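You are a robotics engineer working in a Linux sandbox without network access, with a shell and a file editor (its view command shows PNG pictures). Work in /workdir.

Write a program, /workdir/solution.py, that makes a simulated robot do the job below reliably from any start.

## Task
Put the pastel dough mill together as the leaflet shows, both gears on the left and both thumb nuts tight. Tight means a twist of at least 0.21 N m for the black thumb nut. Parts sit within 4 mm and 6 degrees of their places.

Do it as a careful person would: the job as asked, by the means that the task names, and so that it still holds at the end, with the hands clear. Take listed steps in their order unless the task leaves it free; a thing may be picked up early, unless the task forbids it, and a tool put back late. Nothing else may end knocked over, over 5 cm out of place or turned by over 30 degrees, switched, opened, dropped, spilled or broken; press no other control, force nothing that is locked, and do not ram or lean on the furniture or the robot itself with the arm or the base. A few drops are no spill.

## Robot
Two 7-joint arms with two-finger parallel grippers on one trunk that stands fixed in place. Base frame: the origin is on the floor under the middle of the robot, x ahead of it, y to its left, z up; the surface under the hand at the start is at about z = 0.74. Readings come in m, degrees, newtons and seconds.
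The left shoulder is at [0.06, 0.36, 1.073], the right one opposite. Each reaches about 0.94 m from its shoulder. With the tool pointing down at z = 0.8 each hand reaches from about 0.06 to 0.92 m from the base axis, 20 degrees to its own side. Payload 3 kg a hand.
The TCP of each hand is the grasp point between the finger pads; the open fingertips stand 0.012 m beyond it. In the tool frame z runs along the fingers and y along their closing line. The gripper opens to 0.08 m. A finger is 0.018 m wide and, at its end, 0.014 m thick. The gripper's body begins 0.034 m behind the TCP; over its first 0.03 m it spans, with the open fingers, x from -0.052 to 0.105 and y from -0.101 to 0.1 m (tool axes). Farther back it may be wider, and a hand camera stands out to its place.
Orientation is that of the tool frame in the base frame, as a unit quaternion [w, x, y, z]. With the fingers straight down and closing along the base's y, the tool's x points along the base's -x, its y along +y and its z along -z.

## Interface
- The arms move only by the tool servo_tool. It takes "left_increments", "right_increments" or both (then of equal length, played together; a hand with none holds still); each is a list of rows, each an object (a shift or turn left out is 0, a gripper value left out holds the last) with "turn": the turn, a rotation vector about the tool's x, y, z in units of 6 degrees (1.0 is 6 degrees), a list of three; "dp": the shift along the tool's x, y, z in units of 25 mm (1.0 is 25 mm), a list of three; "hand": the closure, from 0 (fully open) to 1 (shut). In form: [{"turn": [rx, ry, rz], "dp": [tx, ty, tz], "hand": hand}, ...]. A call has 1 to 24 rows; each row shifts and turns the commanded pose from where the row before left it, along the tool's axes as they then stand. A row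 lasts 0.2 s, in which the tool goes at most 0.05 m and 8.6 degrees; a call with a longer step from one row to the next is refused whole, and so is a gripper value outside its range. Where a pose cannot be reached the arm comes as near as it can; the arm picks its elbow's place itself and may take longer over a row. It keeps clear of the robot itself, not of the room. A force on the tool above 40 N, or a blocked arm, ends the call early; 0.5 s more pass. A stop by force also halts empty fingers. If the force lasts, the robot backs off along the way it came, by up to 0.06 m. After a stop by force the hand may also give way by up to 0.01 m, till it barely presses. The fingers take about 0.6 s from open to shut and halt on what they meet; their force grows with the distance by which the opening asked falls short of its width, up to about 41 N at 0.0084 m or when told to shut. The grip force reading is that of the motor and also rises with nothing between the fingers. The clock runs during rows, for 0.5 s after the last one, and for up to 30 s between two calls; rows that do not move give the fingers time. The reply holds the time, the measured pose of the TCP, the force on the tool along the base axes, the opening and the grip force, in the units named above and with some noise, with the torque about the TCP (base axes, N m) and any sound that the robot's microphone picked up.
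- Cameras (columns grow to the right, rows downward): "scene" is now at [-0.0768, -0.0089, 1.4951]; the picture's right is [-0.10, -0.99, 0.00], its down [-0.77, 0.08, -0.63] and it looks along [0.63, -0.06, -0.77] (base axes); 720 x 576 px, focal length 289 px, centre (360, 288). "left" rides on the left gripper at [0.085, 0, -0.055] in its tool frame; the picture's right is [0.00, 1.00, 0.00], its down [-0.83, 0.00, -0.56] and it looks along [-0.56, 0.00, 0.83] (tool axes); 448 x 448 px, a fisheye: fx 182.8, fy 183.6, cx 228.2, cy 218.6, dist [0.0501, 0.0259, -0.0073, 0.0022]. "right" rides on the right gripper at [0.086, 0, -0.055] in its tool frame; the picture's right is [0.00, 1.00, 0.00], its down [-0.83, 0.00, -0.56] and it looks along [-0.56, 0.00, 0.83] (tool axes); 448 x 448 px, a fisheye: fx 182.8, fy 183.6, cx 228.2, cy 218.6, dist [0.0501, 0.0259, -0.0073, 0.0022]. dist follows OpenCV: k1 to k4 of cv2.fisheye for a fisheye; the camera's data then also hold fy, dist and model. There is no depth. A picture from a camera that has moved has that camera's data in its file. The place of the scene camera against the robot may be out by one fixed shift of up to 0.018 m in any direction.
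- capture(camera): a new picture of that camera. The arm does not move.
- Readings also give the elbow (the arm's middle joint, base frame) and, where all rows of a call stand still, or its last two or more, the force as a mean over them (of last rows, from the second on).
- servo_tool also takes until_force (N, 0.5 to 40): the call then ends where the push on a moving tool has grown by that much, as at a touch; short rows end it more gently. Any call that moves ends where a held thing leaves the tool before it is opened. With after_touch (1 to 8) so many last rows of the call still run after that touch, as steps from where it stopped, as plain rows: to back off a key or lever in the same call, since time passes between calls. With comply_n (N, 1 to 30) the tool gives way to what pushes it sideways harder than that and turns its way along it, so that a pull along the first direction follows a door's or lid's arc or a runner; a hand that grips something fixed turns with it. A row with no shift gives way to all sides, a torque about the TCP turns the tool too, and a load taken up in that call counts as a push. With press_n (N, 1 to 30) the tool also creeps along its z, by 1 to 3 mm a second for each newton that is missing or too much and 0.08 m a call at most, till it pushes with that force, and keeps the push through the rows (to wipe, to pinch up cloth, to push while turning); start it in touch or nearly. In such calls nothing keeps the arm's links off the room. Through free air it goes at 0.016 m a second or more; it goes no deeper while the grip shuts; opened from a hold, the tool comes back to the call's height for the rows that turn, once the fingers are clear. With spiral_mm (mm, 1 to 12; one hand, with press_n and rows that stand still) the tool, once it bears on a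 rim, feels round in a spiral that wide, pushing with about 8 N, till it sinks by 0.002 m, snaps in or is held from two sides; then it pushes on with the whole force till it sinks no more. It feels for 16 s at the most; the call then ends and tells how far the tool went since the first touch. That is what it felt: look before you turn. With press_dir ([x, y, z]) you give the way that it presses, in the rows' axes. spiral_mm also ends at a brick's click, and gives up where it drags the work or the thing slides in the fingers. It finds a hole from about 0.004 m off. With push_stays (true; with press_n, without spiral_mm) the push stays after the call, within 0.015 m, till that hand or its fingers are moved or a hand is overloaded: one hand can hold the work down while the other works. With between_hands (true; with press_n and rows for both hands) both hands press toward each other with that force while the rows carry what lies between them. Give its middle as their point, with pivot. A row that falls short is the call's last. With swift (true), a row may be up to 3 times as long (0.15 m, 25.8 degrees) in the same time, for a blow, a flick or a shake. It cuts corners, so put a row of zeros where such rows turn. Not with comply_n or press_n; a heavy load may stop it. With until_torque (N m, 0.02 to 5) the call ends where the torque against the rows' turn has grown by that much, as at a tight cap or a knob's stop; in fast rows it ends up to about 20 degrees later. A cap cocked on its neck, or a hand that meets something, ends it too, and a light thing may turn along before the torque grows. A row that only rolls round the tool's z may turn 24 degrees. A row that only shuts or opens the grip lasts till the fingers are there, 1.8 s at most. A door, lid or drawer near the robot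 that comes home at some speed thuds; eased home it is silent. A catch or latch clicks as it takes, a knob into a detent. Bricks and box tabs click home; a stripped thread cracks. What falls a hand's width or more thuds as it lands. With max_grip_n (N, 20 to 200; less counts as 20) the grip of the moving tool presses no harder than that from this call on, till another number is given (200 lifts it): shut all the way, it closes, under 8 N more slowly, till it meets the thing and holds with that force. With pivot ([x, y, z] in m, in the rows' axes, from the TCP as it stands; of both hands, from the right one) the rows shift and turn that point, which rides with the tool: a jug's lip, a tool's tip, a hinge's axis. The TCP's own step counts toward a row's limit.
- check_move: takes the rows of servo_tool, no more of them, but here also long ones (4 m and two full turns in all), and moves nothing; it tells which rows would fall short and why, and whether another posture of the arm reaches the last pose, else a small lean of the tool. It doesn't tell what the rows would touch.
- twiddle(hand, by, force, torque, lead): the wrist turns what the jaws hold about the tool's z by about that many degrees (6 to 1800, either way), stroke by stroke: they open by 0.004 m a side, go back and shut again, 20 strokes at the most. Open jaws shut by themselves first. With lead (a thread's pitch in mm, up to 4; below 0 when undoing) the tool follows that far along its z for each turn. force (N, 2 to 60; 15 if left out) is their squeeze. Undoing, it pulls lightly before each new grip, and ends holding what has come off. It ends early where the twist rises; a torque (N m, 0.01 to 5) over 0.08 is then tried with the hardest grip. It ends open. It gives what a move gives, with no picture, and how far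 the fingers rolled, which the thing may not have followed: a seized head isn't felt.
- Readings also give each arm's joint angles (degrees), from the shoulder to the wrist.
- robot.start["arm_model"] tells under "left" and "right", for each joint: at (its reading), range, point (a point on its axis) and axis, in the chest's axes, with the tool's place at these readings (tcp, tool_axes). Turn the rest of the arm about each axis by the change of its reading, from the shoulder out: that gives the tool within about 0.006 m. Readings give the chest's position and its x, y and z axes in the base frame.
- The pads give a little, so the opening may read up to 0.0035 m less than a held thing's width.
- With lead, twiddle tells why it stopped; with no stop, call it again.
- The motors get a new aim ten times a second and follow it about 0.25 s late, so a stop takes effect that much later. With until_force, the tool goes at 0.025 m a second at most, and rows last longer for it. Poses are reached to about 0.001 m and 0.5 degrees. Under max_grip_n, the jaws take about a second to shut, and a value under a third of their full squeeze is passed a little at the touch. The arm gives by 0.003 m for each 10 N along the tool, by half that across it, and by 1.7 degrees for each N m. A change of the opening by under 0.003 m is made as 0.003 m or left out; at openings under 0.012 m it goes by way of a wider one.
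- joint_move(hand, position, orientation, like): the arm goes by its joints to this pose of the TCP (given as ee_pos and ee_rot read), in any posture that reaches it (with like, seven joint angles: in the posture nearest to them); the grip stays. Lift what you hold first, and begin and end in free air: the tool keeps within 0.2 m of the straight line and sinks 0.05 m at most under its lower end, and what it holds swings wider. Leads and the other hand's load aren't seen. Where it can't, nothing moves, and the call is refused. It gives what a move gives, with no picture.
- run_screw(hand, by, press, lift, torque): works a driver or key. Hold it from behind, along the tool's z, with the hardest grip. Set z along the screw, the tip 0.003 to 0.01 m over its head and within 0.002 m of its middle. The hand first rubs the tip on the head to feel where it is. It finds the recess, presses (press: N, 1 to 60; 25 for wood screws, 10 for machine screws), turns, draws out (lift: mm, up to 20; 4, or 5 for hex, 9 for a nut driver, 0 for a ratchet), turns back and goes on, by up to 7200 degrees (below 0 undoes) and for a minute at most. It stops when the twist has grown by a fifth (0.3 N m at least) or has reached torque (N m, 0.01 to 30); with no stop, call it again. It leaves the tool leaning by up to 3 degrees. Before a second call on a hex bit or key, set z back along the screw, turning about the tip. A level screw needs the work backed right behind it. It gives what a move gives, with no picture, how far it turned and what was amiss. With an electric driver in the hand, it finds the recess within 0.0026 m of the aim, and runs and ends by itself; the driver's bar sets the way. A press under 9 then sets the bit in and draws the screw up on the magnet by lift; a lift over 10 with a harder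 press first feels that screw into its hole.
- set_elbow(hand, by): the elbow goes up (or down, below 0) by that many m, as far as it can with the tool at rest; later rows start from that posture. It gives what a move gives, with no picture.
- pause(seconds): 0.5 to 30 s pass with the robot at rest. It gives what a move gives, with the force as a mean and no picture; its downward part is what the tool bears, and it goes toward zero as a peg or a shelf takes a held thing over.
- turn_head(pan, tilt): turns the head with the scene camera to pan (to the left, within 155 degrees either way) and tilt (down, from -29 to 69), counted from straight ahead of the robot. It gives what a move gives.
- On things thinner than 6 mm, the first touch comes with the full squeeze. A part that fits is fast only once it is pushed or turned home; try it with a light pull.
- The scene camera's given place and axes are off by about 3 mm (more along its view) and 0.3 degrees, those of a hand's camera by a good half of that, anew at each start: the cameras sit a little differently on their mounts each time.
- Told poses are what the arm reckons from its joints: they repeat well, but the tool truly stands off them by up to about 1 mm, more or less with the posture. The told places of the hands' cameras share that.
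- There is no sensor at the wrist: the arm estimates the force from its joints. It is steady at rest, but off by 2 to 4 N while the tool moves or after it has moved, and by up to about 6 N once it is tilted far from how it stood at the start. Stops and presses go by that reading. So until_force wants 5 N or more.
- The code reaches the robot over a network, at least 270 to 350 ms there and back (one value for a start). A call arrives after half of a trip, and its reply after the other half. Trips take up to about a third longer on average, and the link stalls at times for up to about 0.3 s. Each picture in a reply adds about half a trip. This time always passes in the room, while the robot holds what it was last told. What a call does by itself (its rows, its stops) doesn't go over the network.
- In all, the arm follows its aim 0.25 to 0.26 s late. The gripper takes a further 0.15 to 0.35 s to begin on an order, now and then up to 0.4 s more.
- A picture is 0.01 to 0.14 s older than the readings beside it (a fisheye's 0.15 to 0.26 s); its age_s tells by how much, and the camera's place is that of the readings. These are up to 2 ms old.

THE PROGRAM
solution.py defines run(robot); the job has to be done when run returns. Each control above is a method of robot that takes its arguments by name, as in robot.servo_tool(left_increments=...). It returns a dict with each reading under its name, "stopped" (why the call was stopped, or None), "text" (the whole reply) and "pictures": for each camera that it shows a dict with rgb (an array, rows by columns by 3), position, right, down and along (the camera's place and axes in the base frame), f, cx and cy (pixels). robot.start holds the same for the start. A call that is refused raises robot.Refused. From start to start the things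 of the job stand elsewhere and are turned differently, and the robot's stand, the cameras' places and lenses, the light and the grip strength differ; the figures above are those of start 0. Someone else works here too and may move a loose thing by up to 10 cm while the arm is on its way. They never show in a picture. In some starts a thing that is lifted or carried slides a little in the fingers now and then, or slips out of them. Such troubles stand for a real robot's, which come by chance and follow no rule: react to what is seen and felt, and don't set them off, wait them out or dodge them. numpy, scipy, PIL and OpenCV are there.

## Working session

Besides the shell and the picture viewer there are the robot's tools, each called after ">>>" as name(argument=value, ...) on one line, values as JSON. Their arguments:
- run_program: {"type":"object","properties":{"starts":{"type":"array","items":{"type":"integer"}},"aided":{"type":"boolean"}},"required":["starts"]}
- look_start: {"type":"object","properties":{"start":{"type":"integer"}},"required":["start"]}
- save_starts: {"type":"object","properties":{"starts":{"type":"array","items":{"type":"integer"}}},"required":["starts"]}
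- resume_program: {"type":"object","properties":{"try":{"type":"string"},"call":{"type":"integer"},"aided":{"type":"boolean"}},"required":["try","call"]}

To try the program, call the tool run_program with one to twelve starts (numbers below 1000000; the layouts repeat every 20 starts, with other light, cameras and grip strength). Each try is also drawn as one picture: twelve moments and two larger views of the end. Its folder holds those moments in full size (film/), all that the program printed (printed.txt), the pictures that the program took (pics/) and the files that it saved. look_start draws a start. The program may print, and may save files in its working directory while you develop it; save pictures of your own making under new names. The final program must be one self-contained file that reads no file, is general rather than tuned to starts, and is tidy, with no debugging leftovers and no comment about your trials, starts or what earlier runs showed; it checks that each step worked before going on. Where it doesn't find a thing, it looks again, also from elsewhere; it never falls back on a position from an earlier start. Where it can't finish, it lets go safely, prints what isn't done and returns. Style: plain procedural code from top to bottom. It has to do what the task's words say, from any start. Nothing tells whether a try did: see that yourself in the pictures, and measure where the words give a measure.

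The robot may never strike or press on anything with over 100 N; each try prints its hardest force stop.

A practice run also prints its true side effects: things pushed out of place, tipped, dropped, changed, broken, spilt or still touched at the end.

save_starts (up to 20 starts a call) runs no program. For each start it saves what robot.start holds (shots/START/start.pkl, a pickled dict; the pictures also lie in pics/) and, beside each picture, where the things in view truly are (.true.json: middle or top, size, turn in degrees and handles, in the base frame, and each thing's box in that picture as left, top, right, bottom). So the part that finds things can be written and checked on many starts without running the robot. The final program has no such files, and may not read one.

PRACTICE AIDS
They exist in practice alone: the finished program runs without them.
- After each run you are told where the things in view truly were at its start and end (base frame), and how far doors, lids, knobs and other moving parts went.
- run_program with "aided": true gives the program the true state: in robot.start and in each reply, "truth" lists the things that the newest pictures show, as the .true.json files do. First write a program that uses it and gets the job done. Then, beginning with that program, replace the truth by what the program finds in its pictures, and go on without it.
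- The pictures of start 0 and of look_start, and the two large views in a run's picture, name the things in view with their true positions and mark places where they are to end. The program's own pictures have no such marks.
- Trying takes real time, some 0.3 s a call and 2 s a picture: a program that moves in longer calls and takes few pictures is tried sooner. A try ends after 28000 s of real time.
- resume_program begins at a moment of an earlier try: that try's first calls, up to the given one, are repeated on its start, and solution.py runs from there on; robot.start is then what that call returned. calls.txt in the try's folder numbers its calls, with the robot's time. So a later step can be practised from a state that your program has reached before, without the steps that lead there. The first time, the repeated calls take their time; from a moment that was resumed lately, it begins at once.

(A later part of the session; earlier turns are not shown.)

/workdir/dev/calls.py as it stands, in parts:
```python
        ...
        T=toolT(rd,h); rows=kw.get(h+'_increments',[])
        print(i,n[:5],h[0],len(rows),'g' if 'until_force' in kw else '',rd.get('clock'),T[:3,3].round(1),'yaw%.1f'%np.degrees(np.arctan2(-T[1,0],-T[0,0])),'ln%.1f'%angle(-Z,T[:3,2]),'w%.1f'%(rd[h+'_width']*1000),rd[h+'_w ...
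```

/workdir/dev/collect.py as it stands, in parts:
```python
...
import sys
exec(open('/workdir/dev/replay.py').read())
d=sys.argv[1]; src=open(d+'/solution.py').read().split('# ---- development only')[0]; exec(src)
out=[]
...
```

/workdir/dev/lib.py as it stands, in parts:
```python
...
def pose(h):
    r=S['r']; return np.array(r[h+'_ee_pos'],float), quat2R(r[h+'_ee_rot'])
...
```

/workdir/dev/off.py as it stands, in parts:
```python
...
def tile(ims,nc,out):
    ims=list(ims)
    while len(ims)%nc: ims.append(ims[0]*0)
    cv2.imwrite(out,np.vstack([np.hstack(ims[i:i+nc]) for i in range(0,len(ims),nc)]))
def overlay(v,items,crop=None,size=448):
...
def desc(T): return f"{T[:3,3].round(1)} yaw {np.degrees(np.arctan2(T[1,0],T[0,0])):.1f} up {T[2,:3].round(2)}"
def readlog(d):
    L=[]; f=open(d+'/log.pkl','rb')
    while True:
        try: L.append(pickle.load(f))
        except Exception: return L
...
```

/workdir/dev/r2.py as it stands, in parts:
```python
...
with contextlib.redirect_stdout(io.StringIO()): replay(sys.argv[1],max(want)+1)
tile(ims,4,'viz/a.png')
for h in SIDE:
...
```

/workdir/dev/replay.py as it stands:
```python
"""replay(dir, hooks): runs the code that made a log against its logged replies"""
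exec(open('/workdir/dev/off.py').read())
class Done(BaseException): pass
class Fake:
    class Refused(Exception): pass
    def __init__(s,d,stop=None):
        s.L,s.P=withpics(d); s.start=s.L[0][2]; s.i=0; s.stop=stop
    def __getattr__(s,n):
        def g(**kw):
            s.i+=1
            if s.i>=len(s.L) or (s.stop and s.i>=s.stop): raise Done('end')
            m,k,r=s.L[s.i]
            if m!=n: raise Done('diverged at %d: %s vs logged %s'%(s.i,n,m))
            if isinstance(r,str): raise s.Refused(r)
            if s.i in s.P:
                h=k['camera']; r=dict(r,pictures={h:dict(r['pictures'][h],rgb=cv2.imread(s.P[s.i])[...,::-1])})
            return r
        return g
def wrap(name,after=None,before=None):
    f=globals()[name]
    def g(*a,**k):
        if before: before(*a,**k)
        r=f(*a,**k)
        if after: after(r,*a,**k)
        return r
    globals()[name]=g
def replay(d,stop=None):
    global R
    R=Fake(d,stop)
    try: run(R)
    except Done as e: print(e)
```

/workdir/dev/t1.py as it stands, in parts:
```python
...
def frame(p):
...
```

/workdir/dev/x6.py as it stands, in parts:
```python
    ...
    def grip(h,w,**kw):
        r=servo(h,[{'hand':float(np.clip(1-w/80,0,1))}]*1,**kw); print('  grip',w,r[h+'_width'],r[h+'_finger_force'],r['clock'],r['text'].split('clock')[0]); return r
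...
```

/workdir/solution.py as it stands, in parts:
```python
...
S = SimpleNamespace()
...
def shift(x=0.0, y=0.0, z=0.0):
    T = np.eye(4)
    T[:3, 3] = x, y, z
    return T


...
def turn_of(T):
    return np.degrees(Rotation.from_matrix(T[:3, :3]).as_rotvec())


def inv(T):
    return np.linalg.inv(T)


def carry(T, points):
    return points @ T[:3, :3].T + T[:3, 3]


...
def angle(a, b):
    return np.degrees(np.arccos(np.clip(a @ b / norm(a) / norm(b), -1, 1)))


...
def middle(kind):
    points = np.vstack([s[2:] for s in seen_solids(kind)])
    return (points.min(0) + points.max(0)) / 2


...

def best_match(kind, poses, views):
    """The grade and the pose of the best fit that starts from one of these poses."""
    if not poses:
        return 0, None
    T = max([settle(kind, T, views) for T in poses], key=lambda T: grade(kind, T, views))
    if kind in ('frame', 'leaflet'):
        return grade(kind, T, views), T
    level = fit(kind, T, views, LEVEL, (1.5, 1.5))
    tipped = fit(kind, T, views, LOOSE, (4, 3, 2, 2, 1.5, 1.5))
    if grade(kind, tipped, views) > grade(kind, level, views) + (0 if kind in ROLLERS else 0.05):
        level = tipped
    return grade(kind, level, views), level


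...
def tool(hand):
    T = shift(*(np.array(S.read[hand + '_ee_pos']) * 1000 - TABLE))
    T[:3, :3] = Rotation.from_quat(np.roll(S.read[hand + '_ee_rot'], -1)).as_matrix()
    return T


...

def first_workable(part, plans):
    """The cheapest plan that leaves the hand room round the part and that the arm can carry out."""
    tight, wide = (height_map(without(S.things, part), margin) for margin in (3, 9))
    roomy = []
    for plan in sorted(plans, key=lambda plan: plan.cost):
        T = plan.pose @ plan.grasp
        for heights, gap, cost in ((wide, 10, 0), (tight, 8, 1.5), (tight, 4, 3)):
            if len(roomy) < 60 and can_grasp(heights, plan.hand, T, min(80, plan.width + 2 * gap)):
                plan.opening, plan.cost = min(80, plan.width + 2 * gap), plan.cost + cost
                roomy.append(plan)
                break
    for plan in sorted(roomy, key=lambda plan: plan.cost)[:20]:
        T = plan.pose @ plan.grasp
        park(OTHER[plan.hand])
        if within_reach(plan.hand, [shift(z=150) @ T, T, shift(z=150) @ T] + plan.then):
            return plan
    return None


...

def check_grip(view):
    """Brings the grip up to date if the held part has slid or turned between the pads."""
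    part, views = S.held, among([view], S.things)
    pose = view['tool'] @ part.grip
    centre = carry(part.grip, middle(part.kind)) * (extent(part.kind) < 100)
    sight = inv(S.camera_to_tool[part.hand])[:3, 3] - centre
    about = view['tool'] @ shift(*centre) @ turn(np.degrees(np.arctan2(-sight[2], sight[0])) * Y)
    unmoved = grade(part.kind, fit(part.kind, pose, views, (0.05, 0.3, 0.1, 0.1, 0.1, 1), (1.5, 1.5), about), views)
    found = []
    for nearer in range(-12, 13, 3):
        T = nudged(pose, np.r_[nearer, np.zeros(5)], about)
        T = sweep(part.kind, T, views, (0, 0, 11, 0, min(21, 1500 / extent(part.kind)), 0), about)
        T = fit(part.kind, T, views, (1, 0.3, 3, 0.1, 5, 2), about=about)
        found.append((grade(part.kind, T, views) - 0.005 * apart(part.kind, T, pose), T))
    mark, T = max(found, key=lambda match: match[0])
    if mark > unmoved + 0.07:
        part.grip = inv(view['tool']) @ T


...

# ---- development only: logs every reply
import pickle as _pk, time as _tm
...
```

>>> run_program(starts=[20,21,23,25,26,27,32,33,34,35,36,37], aided=true)

```text
start 20: the program ran to its end; ended at 651 s after 321 calls; force stops 0; side effects: none; picture: runs/012_start20/film.png
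truly, at the start (base frame, m): flour pan middle [0.372, 0.304, 0.751], turned -85.0 degrees; bottom bearing middle [0.49, 0.195, 0.751], turned 35.0 degrees; bottom bearing middle [0.546, 0.167, 0.751], turned 28.0 degrees; hand wheel roller middle [0.667, -0.099, 0.769], turned 97.0 degrees; spacer block middle [0.401, 0.182, 0.761], turned -156.0 degrees; spacer block middle [0.521, 0.374, 0.761], turned -116.0 degrees; plain roller middle [0.471, -0.294, 0.78], turned -78.0 degrees; top bearing middle [0.632, 0.18, 0.761], turned -107.0 degrees; top bearing middle [0.599, 0.286, 0.761], turned 8.0 degrees; top plate middle [0.429, -0.052, 0.758], turned -91.0 degrees; black thumb nut middle [0.391, -0.19, 0.752], turned -162.0 degrees; black thumb nut middle [0.369, -0.409, 0.752], turned -163.0 degrees; roller rest middle [0.512, -0.293, 0.761], turned -78.0 degrees; leaflet middle [0.797, 0.286, 0.873], turned -94.0 degrees; wooden rest middle [0.429, -0.052, 0.747], turned -91.0 degrees
truly, at the end (base frame, m): flour pan middle [0.558, -0.049, 0.759], turned -90.0 degrees; bottom bearing middle [0.558, -0.125, 0.791], turned 90.0 degrees; bottom bearing middle [0.558, 0.025, 0.791], turned 90.0 degrees; hand wheel roller middle [0.701, -0.196, 0.769], turned 57.0 degrees; spacer block middle [0.401, 0.182, 0.761], turned -156.0 degrees; spacer block middle [0.521, 0.374, 0.761], turned -116.0 degrees; plain roller middle [0.471, -0.294, 0.78], turned -78.0 degrees; top bearing middle [0.632, 0.18, 0.761], turned -107.0 degrees; top bearing middle [0.599, 0.286, 0.761], turned 8.0 degrees; top plate middle [0.429, -0.052, 0.758], turned -91.0 degrees; black thumb nut middle [0.391, -0.19, 0.752], turned -162.0 degrees; black thumb nut middle [0.369,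 -0.409, 0.752], turned -163.0 degrees
288 s: the hand wheel roller slipped out of the fingers
352 s: not everything lies where it was seen
592 s: not everything lies where it was seen
Not done: hand wheel roller, spacer block, spacer block, plain roller, top bearing, top bearing, top plate, thumb nut, thumb nut
real 659 cpu 63

start 21: the program ran to its end; ended at 621 s after 333 calls; force stops 0; side effects: none; picture: runs/012_start21/film.png
truly, at the start (base frame, m): flour pan middle [0.596, 0.276, 0.751], turned 98.0 degrees; bottom bearing middle [0.427, 0.25, 0.751], turned -124.0 degrees; bottom bearing middle [0.559, 0.124, 0.751], turned -72.0 degrees; hand wheel roller middle [0.747, -0.181, 0.769], turned 59.0 degrees; spacer block middle [0.724, -0.015, 0.761], turned -142.0 degrees; spacer block middle [0.618, 0.157, 0.761], turned 93.0 degrees; plain roller middle [0.543, -0.357, 0.78], turned -89.0 degrees; top bearing middle [0.516, 0.411, 0.761], turned 142.0 degrees; top bearing middle [0.5, 0.221, 0.761], turned 77.0 degrees; top plate middle [0.453, -0.076, 0.758], turned -84.0 degrees; black thumb nut middle [0.475, -0.219, 0.752], turned 86.0 degrees; black thumb nut middle [0.48, -0.31, 0.752], turned -69.0 degrees; roller rest middle [0.583, -0.363, 0.761], turned -89.0 degrees; wooden rest middle [0.453, -0.076, 0.747], turned -84.0 degrees; leaflet middle [0.955, 0.196, 0.873], turned -89.0 degrees
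truly, at the end (base frame, m): flour pan middle [0.608, -0.051, 0.759], turned 90.0 degrees; bottom bearing middle [0.608, 0.025, 0.791], turned 89.0 degrees; bottom bearing middle [0.608, -0.125, 0.791], turned 90.0 degrees; hand wheel roller middle [0.746, -0.268, 0.769], turned 60.0 degrees; spacer block middle [0.724, -0.015, 0.761], turned -142.0 degrees; spacer block middle [0.618, 0.157, 0.761], turned 93.0 degrees; plain roller middle [0.543, -0.357, 0.78], turned -89.0 degrees; top bearing middle [0.516, 0.411, 0.761], turned 142.0 degrees; top bearing middle [0.5, 0.221, 0.761], turned 77.0 degrees; top plate middle [0.453, -0.076, 0.758], turned -84.0 degrees; black thumb nut middle [0.475, -0.219, 0.752], turned 86.0 degrees; black thumb nut middle [0.48, -0.31, 0.752], turned -69.0 degrees
434 s: not everything lies where it was seen
Not done: hand wheel roller, spacer block, spacer block, plain roller, top bearing, top bearing, top plate, thumb nut, thumb nut
real 652 cpu 67

start 23: the program ran to its end; ended at 651 s after 351 calls; force stops 0; side effects: none; picture: runs/012_start23/film.png
truly, at the start (base frame, m): flour pan middle [0.501, 0.368, 0.751], turned -82.0 degrees; bottom bearing middle [0.592, -0.118, 0.751], turned 179.0 degrees; bottom bearing middle [0.62, 0.282, 0.751], turned -67.0 degrees; hand wheel roller middle [0.609, -0.281, 0.777], turned 58.0 degrees; spacer block middle [0.33, 0.171, 0.761], turned -118.0 degrees; spacer block middle [0.511, 0.202, 0.761], turned 177.0 degrees; plain roller middle [0.453, -0.273, 0.78], turned -89.0 degrees; top bearing middle [0.652, -0.06, 0.761], turned 80.0 degrees; top bearing middle [0.437, 0.255, 0.761], turned 25.0 degrees; top plate middle [0.377, 0.039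, 0.758], turned -81.0 degrees; black thumb nut middle [0.347, -0.161, 0.752], turned -141.0 degrees; black thumb nut middle [0.384, -0.284, 0.752], turned -55.0 degrees; roller rest middle [0.493, -0.279, 0.761], turned -89.0 degrees; leaflet middle [0.802, 0.208, 0.873], turned -91.0 degrees; wooden rest middle [0.377, 0.039, 0.747], turned -81.0 degrees
truly, at the end (base frame, m): flour pan middle [0.509, -0.001, 0.759], turned -90.0 degrees; bottom bearing middle [0.508, -0.076, 0.791], turned -90.0 degrees; bottom bearing middle [0.508, 0.075, 0.791], turned 91.0 degrees; hand wheel roller middle [0.611, -0.34, 0.769], turned 63.0 degrees; spacer block middle [0.33, 0.171, 0.761], turned -118.0 degrees; spacer block middle [0.511, 0.202, 0.761], turned 177.0 degrees; plain roller middle [0.453, -0.273, 0.78], turned -89.0 degrees; top bearing middle [0.652, -0.06, 0.761], turned 80.0 degrees; top bearing middle [0.437, 0.255, 0.761], turned 25.0 degrees; top plate middle [0.377, 0.039, 0.758], turned -81.0 degrees; black thumb nut middle [0.347, -0.161, 0.752], turned -141.0 degrees; black thumb nut middle [0.384, -0.284, 0.752], turned -55.0 degrees
Not done: hand wheel roller, spacer block, spacer block, plain roller, top bearing, top bearing, top plate, thumb nut, thumb nut
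real 692 cpu 68

start 25: the program ran to its end; ended at 1163 s after 670 calls; force stops 0; side effects: none; picture: runs/012_start25/film.png
truly, at the start (base frame, m): flour pan middle [0.5, 0.249, 0.751], turned 178.0 degrees; bottom bearing middle [0.399, 0.362, 0.751], turned 27.0 degrees; bottom bearing middle [0.526, 0.449, 0.751], turned 129.0 degrees; hand wheel roller middle [0.626, -0.039, 0.769], turned 41.0 degrees; spacer block middle [0.342, 0.372, 0.761], turned -20.0 degrees; spacer block middle [0.367, 0.184, 0.761], turned -80.0 degrees; plain roller middle [0.403, -0.244, 0.78], turned -83.0 degrees; top bearing middle [0.382, 0.236, 0.761], turned -131.0 degrees; top bearing middle [0.64, 0.285, 0.761], turned 27.0 degrees; top plate middle [0.367, 0.035, 0.758], turned -91.0 degrees; black thumb nut middle [0.291, -0.085, 0.752], turned 3.0 degrees; black thumb nut middle [0.31, -0.162, 0.752], turned -60.0 degrees; leaflet middle [0.824, 0.336, 0.873], turned -101.0 degrees; roller rest middle [0.444, -0.246, 0.761], turned -83.0 degrees; wooden rest middle [0.367, 0.035, 0.747], turned -91.0 degrees
truly, at the end (base frame, m): flour pan middle [0.56, 0.271, 0.751], turned 102.0 degrees; bottom bearing middle [0.399, 0.362, 0.751], turned 27.0 degrees; bottom bearing middle [0.526, 0.449, 0.751], turned 129.0 degrees; hand wheel roller middle [0.626, -0.039, 0.769], turned 41.0 degrees; spacer block middle [0.342, 0.372, 0.761], turned -20.0 degrees; spacer block middle [0.367, 0.184, 0.761], turned -80.0 degrees; plain roller middle [0.403, -0.244, 0.78], turned -83.0 degrees; top bearing middle [0.382, 0.236, 0.761], turned -131.0 degrees; top bearing middle [0.64, 0.285, 0.761], turned 27.0 degrees; top plate middle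 [0.367, 0.035, 0.758], turned -91.0 degrees; black thumb nut middle [0.291, -0.085, 0.752], turned 3.0 degrees; black thumb nut middle [0.31, -0.162, 0.752], turned -60.0 degrees
283 s: the flour pan does not go into its seat
290 s: the flour pan slipped out of the fingers
436 s: the flour pan does not go into its seat
570 s: the flour pan does not go into its seat
706 s: the flour pan does not go into its seat
843 s: the flour pan does not go into its seat
880 s: the flour pan slipped out of the fingers
1028 s: the flour pan does not go into its seat
1076 s: the flour pan touched something above its seat
1115 s: the flour pan slipped out of the fingers
1158 s: the flour pan slipped out of the fingers
Not done: flour pan, bottom bearing, bottom bearing, hand wheel roller, spacer block, spacer block, plain roller, top bearing, top bearing, top plate, thumb nut, thumb nut
real 1178 cpu 99

start 26: the program ran to its end; ended at 1313 s after 407 calls; force stops 0; side effects: none; picture: runs/012_start26/film.png
truly, at the start (base frame, m): flour pan middle [0.524, 0.367, 0.751], turned 61.0 degrees; bottom bearing middle [0.787, 0.058, 0.751], turned -36.0 degrees; bottom bearing middle [0.519, 0.27, 0.751], turned 133.0 degrees; hand wheel roller middle [0.682, -0.239, 0.78], turned -55.0 degrees; spacer block middle [0.605, 0.212, 0.761], turned 173.0 degrees; spacer block middle [0.448, 0.02, 0.761], turned -112.0 degrees; plain roller middle [0.602, -0.265, 0.78], turned -55.0 degrees; top bearing middle [0.649, 0.378, 0.761], turned -170.0 degrees; top bearing middle [0.636, 0.281, 0.761], turned -68.0 degrees; top plate middle [0.525, 0.05, 0.758], turned -90.0 degrees; black thumb nut middle [0.487, -0.193, 0.752], turned -178.0 degrees; black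 thumb nut middle [0.471, -0.299, 0.752], turned -115.0 degrees; roller rest middle [0.639, -0.248, 0.761], turned -55.0 degrees; wooden rest middle [0.525, 0.05, 0.747], turned -90.0 degrees
truly, at the end (base frame, m): flour pan middle [0.657, 0.05, 0.759], turned -90.0 degrees; hand wheel roller middle [0.657, 0.035, 0.802], turned -90.0 degrees; spacer block middle [0.658, 0.125, 0.823], turned -90.0 degrees; spacer block middle [0.658, -0.025, 0.823], turned -90.0 degrees; plain roller middle [0.657, 0.057, 0.844], turned -90.0 degrees; top bearing middle [0.658, -0.025, 0.865], turned -90.0 degrees; top bearing middle [0.658, 0.125, 0.865], turned 91.0 degrees; top plate middle [0.658, 0.049, 0.872], turned -90.0 degrees; black thumb nut middle [0.636, 0.125, 0.888], turned 59.0 degrees; black thumb nut middle [0.68, -0.025, 0.888], turned 31.0 degrees
204 s: not everything lies where it was seen
The mill is together.
real 1221 cpu 54

start 27: the program ran to its end; ended at 1110 s after 416 calls; force stops 0; side effects: none; picture: runs/012_start27/film.png
truly, at the start (base frame, m): flour pan middle [0.574, 0.37, 0.751], turned 100.0 degrees; bottom bearing middle [0.557, 0.214, 0.751], turned 99.0 degrees; bottom bearing middle [0.511, 0.265, 0.751], turned -175.0 degrees; hand wheel roller middle [0.646, -0.269, 0.78], turned -106.0 degrees; spacer block middle [0.485, 0.367, 0.761], turned 150.0 degrees; spacer block middle [0.626, 0.211, 0.761], turned -103.0 degrees; plain roller middle [0.576, -0.225, 0.78], turned -106.0 degrees; top bearing middle [0.365, 0.237, 0.761], turned 103.0 degrees; top bearing middle [0.422, 0.219, 0.761], turned -140.0 degrees; top plate middle [0.424, 0.086, 0.758], turned -85.0 degrees; black thumb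 nut middle [0.47, -0.094, 0.752], turned 169.0 degrees; black thumb nut middle [0.432, -0.211, 0.752], turned -148.0 degrees; roller rest middle [0.613, -0.242, 0.761], turned -106.0 degrees; leaflet middle [0.809, 0.326, 0.873], turned -90.0 degrees; wooden rest middle [0.424, 0.086, 0.747], turned -85.0 degrees
truly, at the end (base frame, m): flour pan middle [0.557, 0.051, 0.759], turned 90.0 degrees; bottom bearing middle [0.559, 0.125, 0.791], turned -90.0 degrees; hand wheel roller middle [0.559, 0.032, 0.802], turned -90.0 degrees; spacer block middle [0.558, -0.025, 0.823], turned -90.0 degrees; spacer block middle [0.559, 0.124, 0.823], turned -90.0 degrees; plain roller middle [0.559, 0.056, 0.844], turned -90.0 degrees; top bearing middle [0.558, -0.025, 0.865], turned -90.0 degrees; top bearing middle [0.558, 0.125, 0.865], turned 90.0 degrees; top plate middle [0.559, 0.049, 0.872], turned -90.0 degrees; black thumb nut middle [0.536, 0.125, 0.888], turned -64.0 degrees; black thumb nut middle [0.58, -0.025, 0.888], turned 126.0 degrees
356 s: the spacer block slipped out of the fingers
The mill is together.
real 1078 cpu 61

start 32: the program ran to its end; ended at 1057 s after 462 calls; force stops 0; side effects: none; picture: runs/012_start32/film.png
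truly, at the start (base frame, m): flour pan middle [0.46, 0.236, 0.751], turned 28.0 degrees; bottom bearing middle [0.484, 0.141, 0.751], turned -35.0 degrees; bottom bearing middle [0.338, 0.105, 0.751], turned -53.0 degrees; hand wheel roller middle [0.677, -0.348, 0.769], turned 66.0 degrees; spacer block middle [0.252, 0.102, 0.761], turned -43.0 degrees; spacer block middle [0.327, 0.245, 0.761], turned 24.0 degrees; plain roller middle [0.389, -0.315, 0.78], turned -91.0 degrees; top bearing middle [0.582, 0.122, 0.761], turned 91.0 degrees; top bearing middle [0.3, 0.312, 0.761], turned -81.0 degrees; top plate middle [0.287, -0.075, 0.758], turned -108.0 degrees; black thumb nut middle [0.272, -0.323, 0.752], turned 102.0 degrees; black thumb nut middle [0.317, -0.236, 0.752], turned 13.0 degrees; leaflet middle [0.766, 0.14, 0.873], turned -86.0 degrees; roller rest middle [0.429, -0.322, 0.761], turned -91.0 degrees
truly, at the end (base frame, m): flour pan middle [0.459, -0.05, 0.759], turned -90.0 degrees; bottom bearing middle [0.458, 0.025, 0.791], turned 90.0 degrees; bottom bearing middle [0.458, -0.126, 0.791], turned -90.0 degrees; hand wheel roller middle [0.458, -0.07, 0.802], turned -90.0 degrees; spacer block middle [0.252, 0.102, 0.761], turned -43.0 degrees; spacer block middle [0.327, 0.245, 0.761], turned 24.0 degrees; plain roller middle [0.389, -0.315, 0.78], turned -91.0 degrees; top bearing middle [0.582, 0.122, 0.761], turned 91.0 degrees; top bearing middle [0.3, 0.312, 0.761], turned -81.0 degrees; top plate middle [0.287, -0.075, 0.758], turned -108.0 degrees; black thumb nut middle [0.272, -0.323, 0.752], turned 102.0 degrees; black thumb nut middle [0.317, -0.236, 0.752], turned 13.0 degrees; roller rest middle [0.429, -0.322, 0.761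], turned -91.0 degrees
306 s: the hand wheel roller is not in its seat
373 s: not everything lies where it was seen
441 s: not everything lies where it was seen
508 s: not everything lies where it was seen
576 s: not everything lies where it was seen
644 s: not everything lies where it was seen
713 s: not everything lies where it was seen
781 s: not everything lies where it was seen
848 s: not everything lies where it was seen
915 s: not everything lies where it was seen
983 s: not everything lies where it was seen
1050 s: not everything lies where it was seen
Not done: hand wheel roller, spacer block, spacer block, plain roller, top bearing, top bearing, top plate, thumb nut, thumb nut
real 922 cpu 89

start 33: the program ran to its end; ended at 489 s after 230 calls; force stops 0; side effects: none; picture: runs/012_start33/film.png
truly, at the start (base frame, m): flour pan middle [0.507, 0.357, 0.751], turned 90.0 degrees; bottom bearing middle [0.686, -0.1, 0.751], turned 62.0 degrees; bottom bearing middle [0.363, 0.146, 0.751], turned 68.0 degrees; hand wheel roller middle [0.67, -0.267, 0.769], turned 75.0 degrees; spacer block middle [0.557, 0.186, 0.761], turned 114.0 degrees; spacer block middle [0.531, 0.105, 0.761], turned 158.0 degrees; plain roller middle [0.466, -0.322, 0.78], turned -81.0 degrees; top bearing middle [0.339, 0.05, 0.761], turned 14.0 degrees; top bearing middle [0.643, 0.068, 0.761], turned 53.0 degrees; top plate middle [0.419, -0.05, 0.758], turned -100.0 degrees; black thumb nut middle [0.39, -0.355, 0.752], turned -52.0 degrees; black thumb nut middle [0.369, -0.436, 0.752], turned -137.0 degrees; roller rest middle [0.506, -0.322, 0.761], turned -81.0 degrees; leaflet middle [0.801, 0.213, 0.873], turned -92.0 degrees; wooden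 rest middle [0.419, -0.05, 0.747], turned -100.0 degrees
truly, at the end (base frame, m): flour pan middle [0.559, -0.101, 0.759], turned 90.0 degrees; bottom bearing middle [0.726, -0.123, 0.758], turned 61.0 degrees; bottom bearing middle [0.558, -0.025, 0.791], turned -90.0 degrees; hand wheel roller middle [0.67, -0.267, 0.769], turned 75.0 degrees; spacer block middle [0.557, 0.186, 0.761], turned 114.0 degrees; spacer block middle [0.531, 0.105, 0.761], turned 158.0 degrees; plain roller middle [0.466, -0.322, 0.78], turned -81.0 degrees; top bearing middle [0.339, 0.05, 0.761], turned 14.0 degrees; top bearing middle [0.643, 0.068, 0.761], turned 53.0 degrees; top plate middle [0.419, -0.05, 0.758], turned -100.0 degrees; black thumb nut middle [0.39, -0.355, 0.752], turned -52.0 degrees; black thumb nut middle [0.369, -0.436, 0.752], turned -137.0 degrees
361 s: the bottom bearing slipped out of the fingers
380 s: no bottom bearing can be got hold of
396 s: no bottom bearing can be got hold of
413 s: no bottom bearing can be got hold of
430 s: no bottom bearing can be got hold of
446 s: no bottom bearing can be got hold of
463 s: no bottom bearing can be got hold of
480 s: no bottom bearing can be got hold of
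Not done: bottom bearing, hand wheel roller, spacer block, spacer block, plain roller, top bearing, top bearing, top plate, thumb nut, thumb nut
real 519 cpu 51

start 34: the program ran to its end; ended at 1150 s after 425 calls; force stops 1, the hardest at 40 N; side effects: none; picture: runs/012_start34/film.png
truly, at the start (base frame, m): flour pan middle [0.61, -0.112, 0.751], turned -175.0 degrees; bottom bearing middle [0.391, 0.323, 0.751], turned -105.0 degrees; bottom bearing middle [0.403, 0.215, 0.751], turned -77.0 degrees; hand wheel roller middle [0.597, -0.298, 0.769], turned -106.0 degrees; spacer block middle [0.485, 0.251, 0.761], turned 8.0 degrees; spacer block middle [0.382, 0.104, 0.761], turned -87.0 degrees; plain roller middle [0.388, -0.278, 0.78], turned -78.0 degrees; top bearing middle [0.457, 0.3, 0.761], turned 75.0 degrees; top bearing middle [0.563, 0.317, 0.761], turned 136.0 degrees; top plate middle [0.301, -0.029, 0.758], turned -76.0 degrees; black thumb nut middle [0.296, -0.268, 0.752], turned -163.0 degrees; black thumb nut middle [0.266, -0.344, 0.752], turned -151.0 degrees; roller rest middle [0.429, -0.276, 0.761], turned -78.0 degrees; leaflet middle [0.712, 0.261, 0.873], turned -89.0 degrees; wooden rest middle [0.301, -0.029, 0.747], turned -76.0 degrees
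truly, at the end (base frame, m): flour pan middle [0.458, -0.049, 0.761], turned 90.0 degrees; bottom bearing middle [0.458, 0.025, 0.791], turned -90.0 degrees; hand wheel roller middle [0.458, -0.066, 0.802], turned -90.0 degrees; spacer block middle [0.458, -0.125, 0.823], turned -90.0 degrees; spacer block middle [0.458, 0.025, 0.823], turned 91.0 degrees; plain roller middle [0.458, -0.042, 0.844], turned -90.0 degrees; top bearing middle [0.458, 0.025, 0.865], turned 91.0 degrees; top bearing middle [0.458, -0.125, 0.865], turned 90.0 degrees; top plate middle [0.457, -0.05, 0.872], turned -90.0 degrees; black thumb nut middle [0.436, 0.025, 0.888], turned 10.0 degrees; black thumb nut middle [0.48, -0.125, 0.888], turned 128.0 degrees
577 s: the top bearing is not in its seat
The mill is together.
real 1147 cpu 55

start 35: the program ran to its end; ended at 1280 s after 497 calls; force stops 0; side effects: none; picture: runs/012_start35/film.png
truly, at the start (base frame, m): flour pan middle [0.559, 0.28, 0.751], turned 174.0 degrees; bottom bearing middle [0.564, 0.111, 0.751], turned 130.0 degrees; bottom bearing middle [0.425, 0.214, 0.751], turned -146.0 degrees; hand wheel roller middle [0.722, -0.333, 0.773], turned -155.0 degrees; spacer block middle [0.673, 0.204, 0.761], turned -132.0 degrees; spacer block middle [0.361, 0.284, 0.761], turned -46.0 degrees; plain roller middle [0.562, -0.374, 0.78], turned -69.0 degrees; top bearing middle [0.463, 0.116, 0.761], turned -46.0 degrees; top bearing middle [0.395, 0.126, 0.761], turned 110.0 degrees; top plate middle [0.39, -0.059, 0.758], turned -80.0 degrees; black thumb nut middle [0.45, -0.233, 0.752], turned -92.0 degrees; black thumb nut middle [0.432, -0.42, 0.752], turned -24.0 degrees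; wooden rest middle [0.39, -0.059, 0.747], turned -80.0 degrees; roller rest middle [0.602, -0.366, 0.761], turned -69.0 degrees
truly, at the end (base frame, m): flour pan middle [0.558, -0.05, 0.759], turned 91.0 degrees; bottom bearing middle [0.558, 0.025, 0.791], turned -90.0 degrees; hand wheel roller middle [0.557, -0.068, 0.802], turned -90.0 degrees; spacer block middle [0.558, 0.025, 0.823], turned 91.0 degrees; spacer block middle [0.558, -0.125, 0.823], turned -90.0 degrees; plain roller middle [0.558, -0.043, 0.844], turned -90.0 degrees; top bearing middle [0.558, -0.125, 0.865], turned -91.0 degrees; top bearing middle [0.558, 0.025, 0.865], turned 89.0 degrees; top plate middle [0.559, -0.051, 0.872], turned -90.0 degrees; black thumb nut middle [0.536, 0.025, 0.888], turned 67.0 degrees; black thumb nut middle [0.58, -0.125, 0.888], turned 36.0 degrees
290 s: the bottom bearing does not go into its seat
The mill is together.
real 1278 cpu 62

start 36: the program ran to its end; ended at 947 s after 366 calls; force stops 0; side effects: none; picture: runs/012_start36/film.png
truly, at the start (base frame, m): flour pan middle [0.577, 0.296, 0.751], turned 121.0 degrees; bottom bearing middle [0.386, 0.367, 0.751], turned -107.0 degrees; bottom bearing middle [0.449, 0.443, 0.751], turned 163.0 degrees; hand wheel roller middle [0.561, 0.051, 0.769], turned 94.0 degrees; spacer block middle [0.313, 0.28, 0.761], turned -45.0 degrees; spacer block middle [0.374, 0.285, 0.761], turned -133.0 degrees; plain roller middle [0.42, -0.243, 0.78], turned -91.0 degrees; top bearing middle [0.318, 0.23, 0.761], turned -75.0 degrees; top bearing middle [0.334, 0.436, 0.761], turned 73.0 degrees; top plate middle [0.307, 0.036, 0.758], turned -109.0 degrees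; black thumb nut middle [0.264, -0.154, 0.752], turned 116.0 degrees; black thumb nut middle [0.304, -0.224, 0.752], turned 50.0 degrees; leaflet middle [0.756, 0.342, 0.873], turned -91.0 degrees; roller rest middle [0.46, -0.25, 0.761], turned -91.0 degrees; wooden rest middle [0.307, 0.036, 0.747], turned -109.0 degrees
truly, at the end (base frame, m): flour pan middle [0.577, 0.296, 0.751], turned 121.0 degrees; bottom bearing middle [0.386, 0.367, 0.751], turned -107.0 degrees; bottom bearing middle [0.449, 0.443, 0.751], turned 163.0 degrees; hand wheel roller middle [0.561, 0.051, 0.769], turned 94.0 degrees; spacer block middle [0.313, 0.28, 0.761], turned -45.0 degrees; spacer block middle [0.374, 0.285, 0.761], turned -133.0 degrees; plain roller middle [0.42, -0.243, 0.78], turned -91.0 degrees; top bearing middle [0.318, 0.23, 0.761], turned -75.0 degrees; top bearing middle [0.334, 0.436, 0.761], turned 73.0 degrees; top plate middle [0.307, 0.036, 0.758], turned -109.0 degrees; black thumb nut middle [0.264, -0.154, 0.752], turned 116.0 degrees; black thumb nut middle [0.304, -0.224, 0.752], turned 50.0 degrees
156 s: no flour pan can be got hold of
229 s: no flour pan can be got hold of
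301 s: no flour pan can be got hold of
372 s: no flour pan can be got hold of
443 s: no flour pan can be got hold of
514 s: no flour pan can be got hold of
585 s: no flour pan can be got hold of
656 s: no flour pan can be got hold of
727 s: no flour pan can be got hold of
798 s: no flour pan can be got hold of
869 s: no flour pan can be got hold of
940 s: no flour pan can be got hold of
Not done: flour pan, bottom bearing, bottom bearing, hand wheel roller, spacer block, spacer block, plain roller, top bearing, top bearing, top plate, thumb nut, thumb nut
real 749 cpu 62

start 37: the program ran to its end; ended at 298 s after 118 calls; force stops 0; side effects: none; picture: runs/012_start37/film.png
truly, at the start (base frame, m): flour pan middle [0.75, 0.292, 0.751], turned -98.0 degrees; bottom bearing middle [0.609, 0.272, 0.751], turned 45.0 degrees; bottom bearing middle [0.426, 0.401, 0.751], turned -132.0 degrees; hand wheel roller middle [0.845, -0.111, 0.769], turned -44.0 degrees; spacer block middle [0.495, 0.327, 0.761], turned 85.0 degrees; spacer block middle [0.6, 0.456, 0.761], turned -77.0 degrees; plain roller middle [0.538, -0.13, 0.78], turned -90.0 degrees; top bearing middle [0.439, 0.25, 0.761], turned 110.0 degrees; top bearing middle [0.56, 0.33, 0.761], turned -30.0 degrees; top plate middle [0.454, 0.1, 0.758], turned -93.0 degrees; black thumb nut middle [0.456, -0.09, 0.752], turned -114.0 degrees; black thumb nut middle [0.456, -0.265, 0.752], turned -69.0 degrees; roller rest middle [0.578, -0.136, 0.761], turned -90.0 degrees; wooden rest middle [0.454, 0.1, 0.747], turned -93.0 degrees
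truly, at the end (base frame, m): flour pan middle [0.75, 0.292, 0.751], turned -98.0 degrees; bottom bearing middle [0.609, 0.272, 0.751], turned 45.0 degrees; bottom bearing middle [0.426, 0.401, 0.751], turned -132.0 degrees; hand wheel roller middle [0.845, -0.111, 0.769], turned -44.0 degrees; spacer block middle [0.495, 0.327, 0.761], turned 85.0 degrees; spacer block middle [0.6, 0.456, 0.761], turned -77.0 degrees; plain roller middle [0.538, -0.13, 0.78], turned -90.0 degrees; top bearing middle [0.439, 0.25, 0.761], turned 110.0 degrees; top bearing middle [0.56, 0.33, 0.761], turned -30.0 degrees; top plate middle [0.454, 0.1, 0.758], turned -93.0 degrees; black thumb nut middle [0.456, -0.09, 0.752], turned -114.0 degrees; black thumb nut middle [0.456, -0.265, 0.752], turned -69.0 degrees
73 s: no flour pan can be got hold of
117 s: no flour pan can be got hold of
134 s: no flour pan can be got hold of
151 s: no flour pan can be got hold of
168 s: no flour pan can be got hold of
185 s: no flour pan can be got hold of
202 s: no flour pan can be got hold of
219 s: no flour pan can be got hold of
237 s: no flour pan can be got hold of
254 s: no flour pan can be got hold of
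271 s: no flour pan can be got hold of
288 s: no flour pan can be got hold of
Not done: flour pan, bottom bearing, bottom bearing, hand wheel roller, spacer block, spacer block, plain roller, top bearing, top bearing, top plate, thumb nut, thumb nut
real 333 cpu 58
```

```bash
cd /workdir && cat >> dev/replay.py <<'EOF'
def own(d):
    exec(open(d+'/solution.py').read().split('# ---- development only')[0],globals())
def six(T): return np.r_[T[:3,3],turn_of(T)].round(1)
def quiet(d,stop=None):
    import io,contextlib
    with contextlib.redirect_stdout(io.StringIO()): replay(d,stop)
def at(d,t):
    for i,(n,k,r) in enumerate(readlog(d)):
        if not isinstance(r,str) and r.get('clock',0)>=t: return i
EOF
cat > dev/r3.py <<'EOF'
"""story of a run: dev/r3.py dir t0 t1 [picture calls]"""
exec(open('/workdir/dev/replay.py').read())
d=sys.argv[1]; own(d); a,b=at(d,float(sys.argv[2])),at(d,float(sys.argv[3])); want=[int(x) for x in sys.argv[4:]]; ims=[]
def say(*x):
    if R.i>=a: print(R.i,*x)
def plan(r,part,*k):
    if r: say('plan',part.kind,r.hand,'cost %.1f'%r.cost,'lean %.0f'%angle(-Z,(r.pose@r.grasp)[:3,2]),'grasp',r.grasp[:3,3].round(),'direct' if r.then else 'move',desc(part.pose))
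wrap('first_workable',plan)
g0=[0]
def cg(r,view):
    p=S.held; c=shift(*carry(g0[0],middle(p.kind))); dd=six(inv(c)@p.grip@inv(g0[0])@c)
    if np.abs(dd).max()>0: say('slide',p.kind,dd)
wrap('check_grip',cg,lambda v: g0.__setitem__(0,S.held.grip.copy()))
wrap('lose',lambda r,t: say('lose',t.kind,desc(t.pose)))
def bm(r,kind,poses,views):
    if r[0]<0.55: say('  match',kind,'%.2f'%r[0],'' if r[1] is None else desc(r[1]))
wrap('best_match',bm)
def lk(v,hand):
    if R.i in want:
        it=[(t.kind,t.pose) for t in S.things if t.kind!='leaflet']+([(S.held.kind,v['tool']@S.held.grip)] if S.held else [])
        im=overlay(v,[],size=560) if os.environ.get('RAW') else overlay(v,it,size=560); cv2.putText(im,str(R.i),(2,14),0,0.5,(0,255,255),1); ims.append(im)
wrap('look',lk)
def ez(r,hand,goal,*k):
    if not r: say('  stop',hand,'miss',(tool(hand)-goal)[:3,3].round(1),S.read[hand+'_wrist_force'],'at',(inv(S.frame.pose)@tool(hand))[:3,3].round(1))
wrap('ease',ez)
_p=print
def print(*x):
    if R.i>=a: _p(*x)
replay(d,b)
if ims: tile(ims,3,'viz/a.png')
EOF
python3 dev/r3.py runs/012_start25 100 200 2>&1 | cut -c1-200 | head -24 & python3 dev/r3.py runs/012_start35 150 295 > /tmp/o2 2>&1; wait; cut -c1-200 /tmp/o2 | head -30
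```

```text
32 plan flour pan right cost 3.8 lean 16 grasp [42. -0. 19.] move [500.7 250.5  -0.1] yaw 177.9 up [0. 0. 1.]
52 plan flour pan left cost 0.9 lean 0 grasp [-14.   0.  20.] direct [500.6 260.7   0. ] yaw -179.8 up [0. 0. 1.]
end
70 slide bottom bearing [ 1.  -0.2 -1.2 -0.1  4.7 -0.1]
76   stop left miss [-0.6 -0.2  3.7] [-1.1, -0.6, 0.3] at [ -0.   75.1 143.9]
82   stop left miss [-1.4  0.7  5.9] [-4.6, -0.3, 0.6] at [ -0.7  75.8 132.4]
87   stop left miss [-0.2  0.   5.8] [-0.1, -0.7, 2.5] at [  1.7  75.2 146.1]
93   stop left miss [-0.6  0.6  7.4] [0.5, 0.2, -1.1] at [ -1.1  75.7 133.8]
99   stop left miss [-1.4 -0.1  6.8] [-4.1, -0.8, -0.4] at [ -0.8  75.9 133.3]
104   stop left miss [-0.3  0.8  3.4] [-0.6, 1.4, -0.1] at [  0.3  74.9 143.9]
109   stop left miss [-0.2 -0.2  5.5] [-0.3, -0.7, 0.9] at [  2.9  74.9 145.9]
115   stop left miss [0.9 0.4 5.6] [2.7, -0.8, -1.0] at [ -0.8  75.6 131.9]
120   stop left miss [-1.1 -0.6  5.4] [-0.9, -0.8, 1.5] at [  0.8  75.8 145.5]
126   stop left miss [ 0.4  0.9 17.3] [-0.4, 2.2, 0.3] at [ -0.1  74.9 143.6]
131   stop left miss [0.2 0.6 5.7] [-0.3, 0.3, 0.9] at [  2.   74.5 146. ]
137   stop left miss [-0.4 -0.4  7.8] [1.4, -0.9, -3.0] at [ -0.9  75.9 134.1]
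142   stop left miss [ 0.4 -0.5  5.9] [0.3, 0.2, 0.2] at [  4.7  74.6 146.2]
148   stop left miss [2.1 0.6 7.6] [7.8, -1.1, -1.5] at [ -0.9  75.8 134. ]
290 s: the bottom bearing does not go into its seat
end
```

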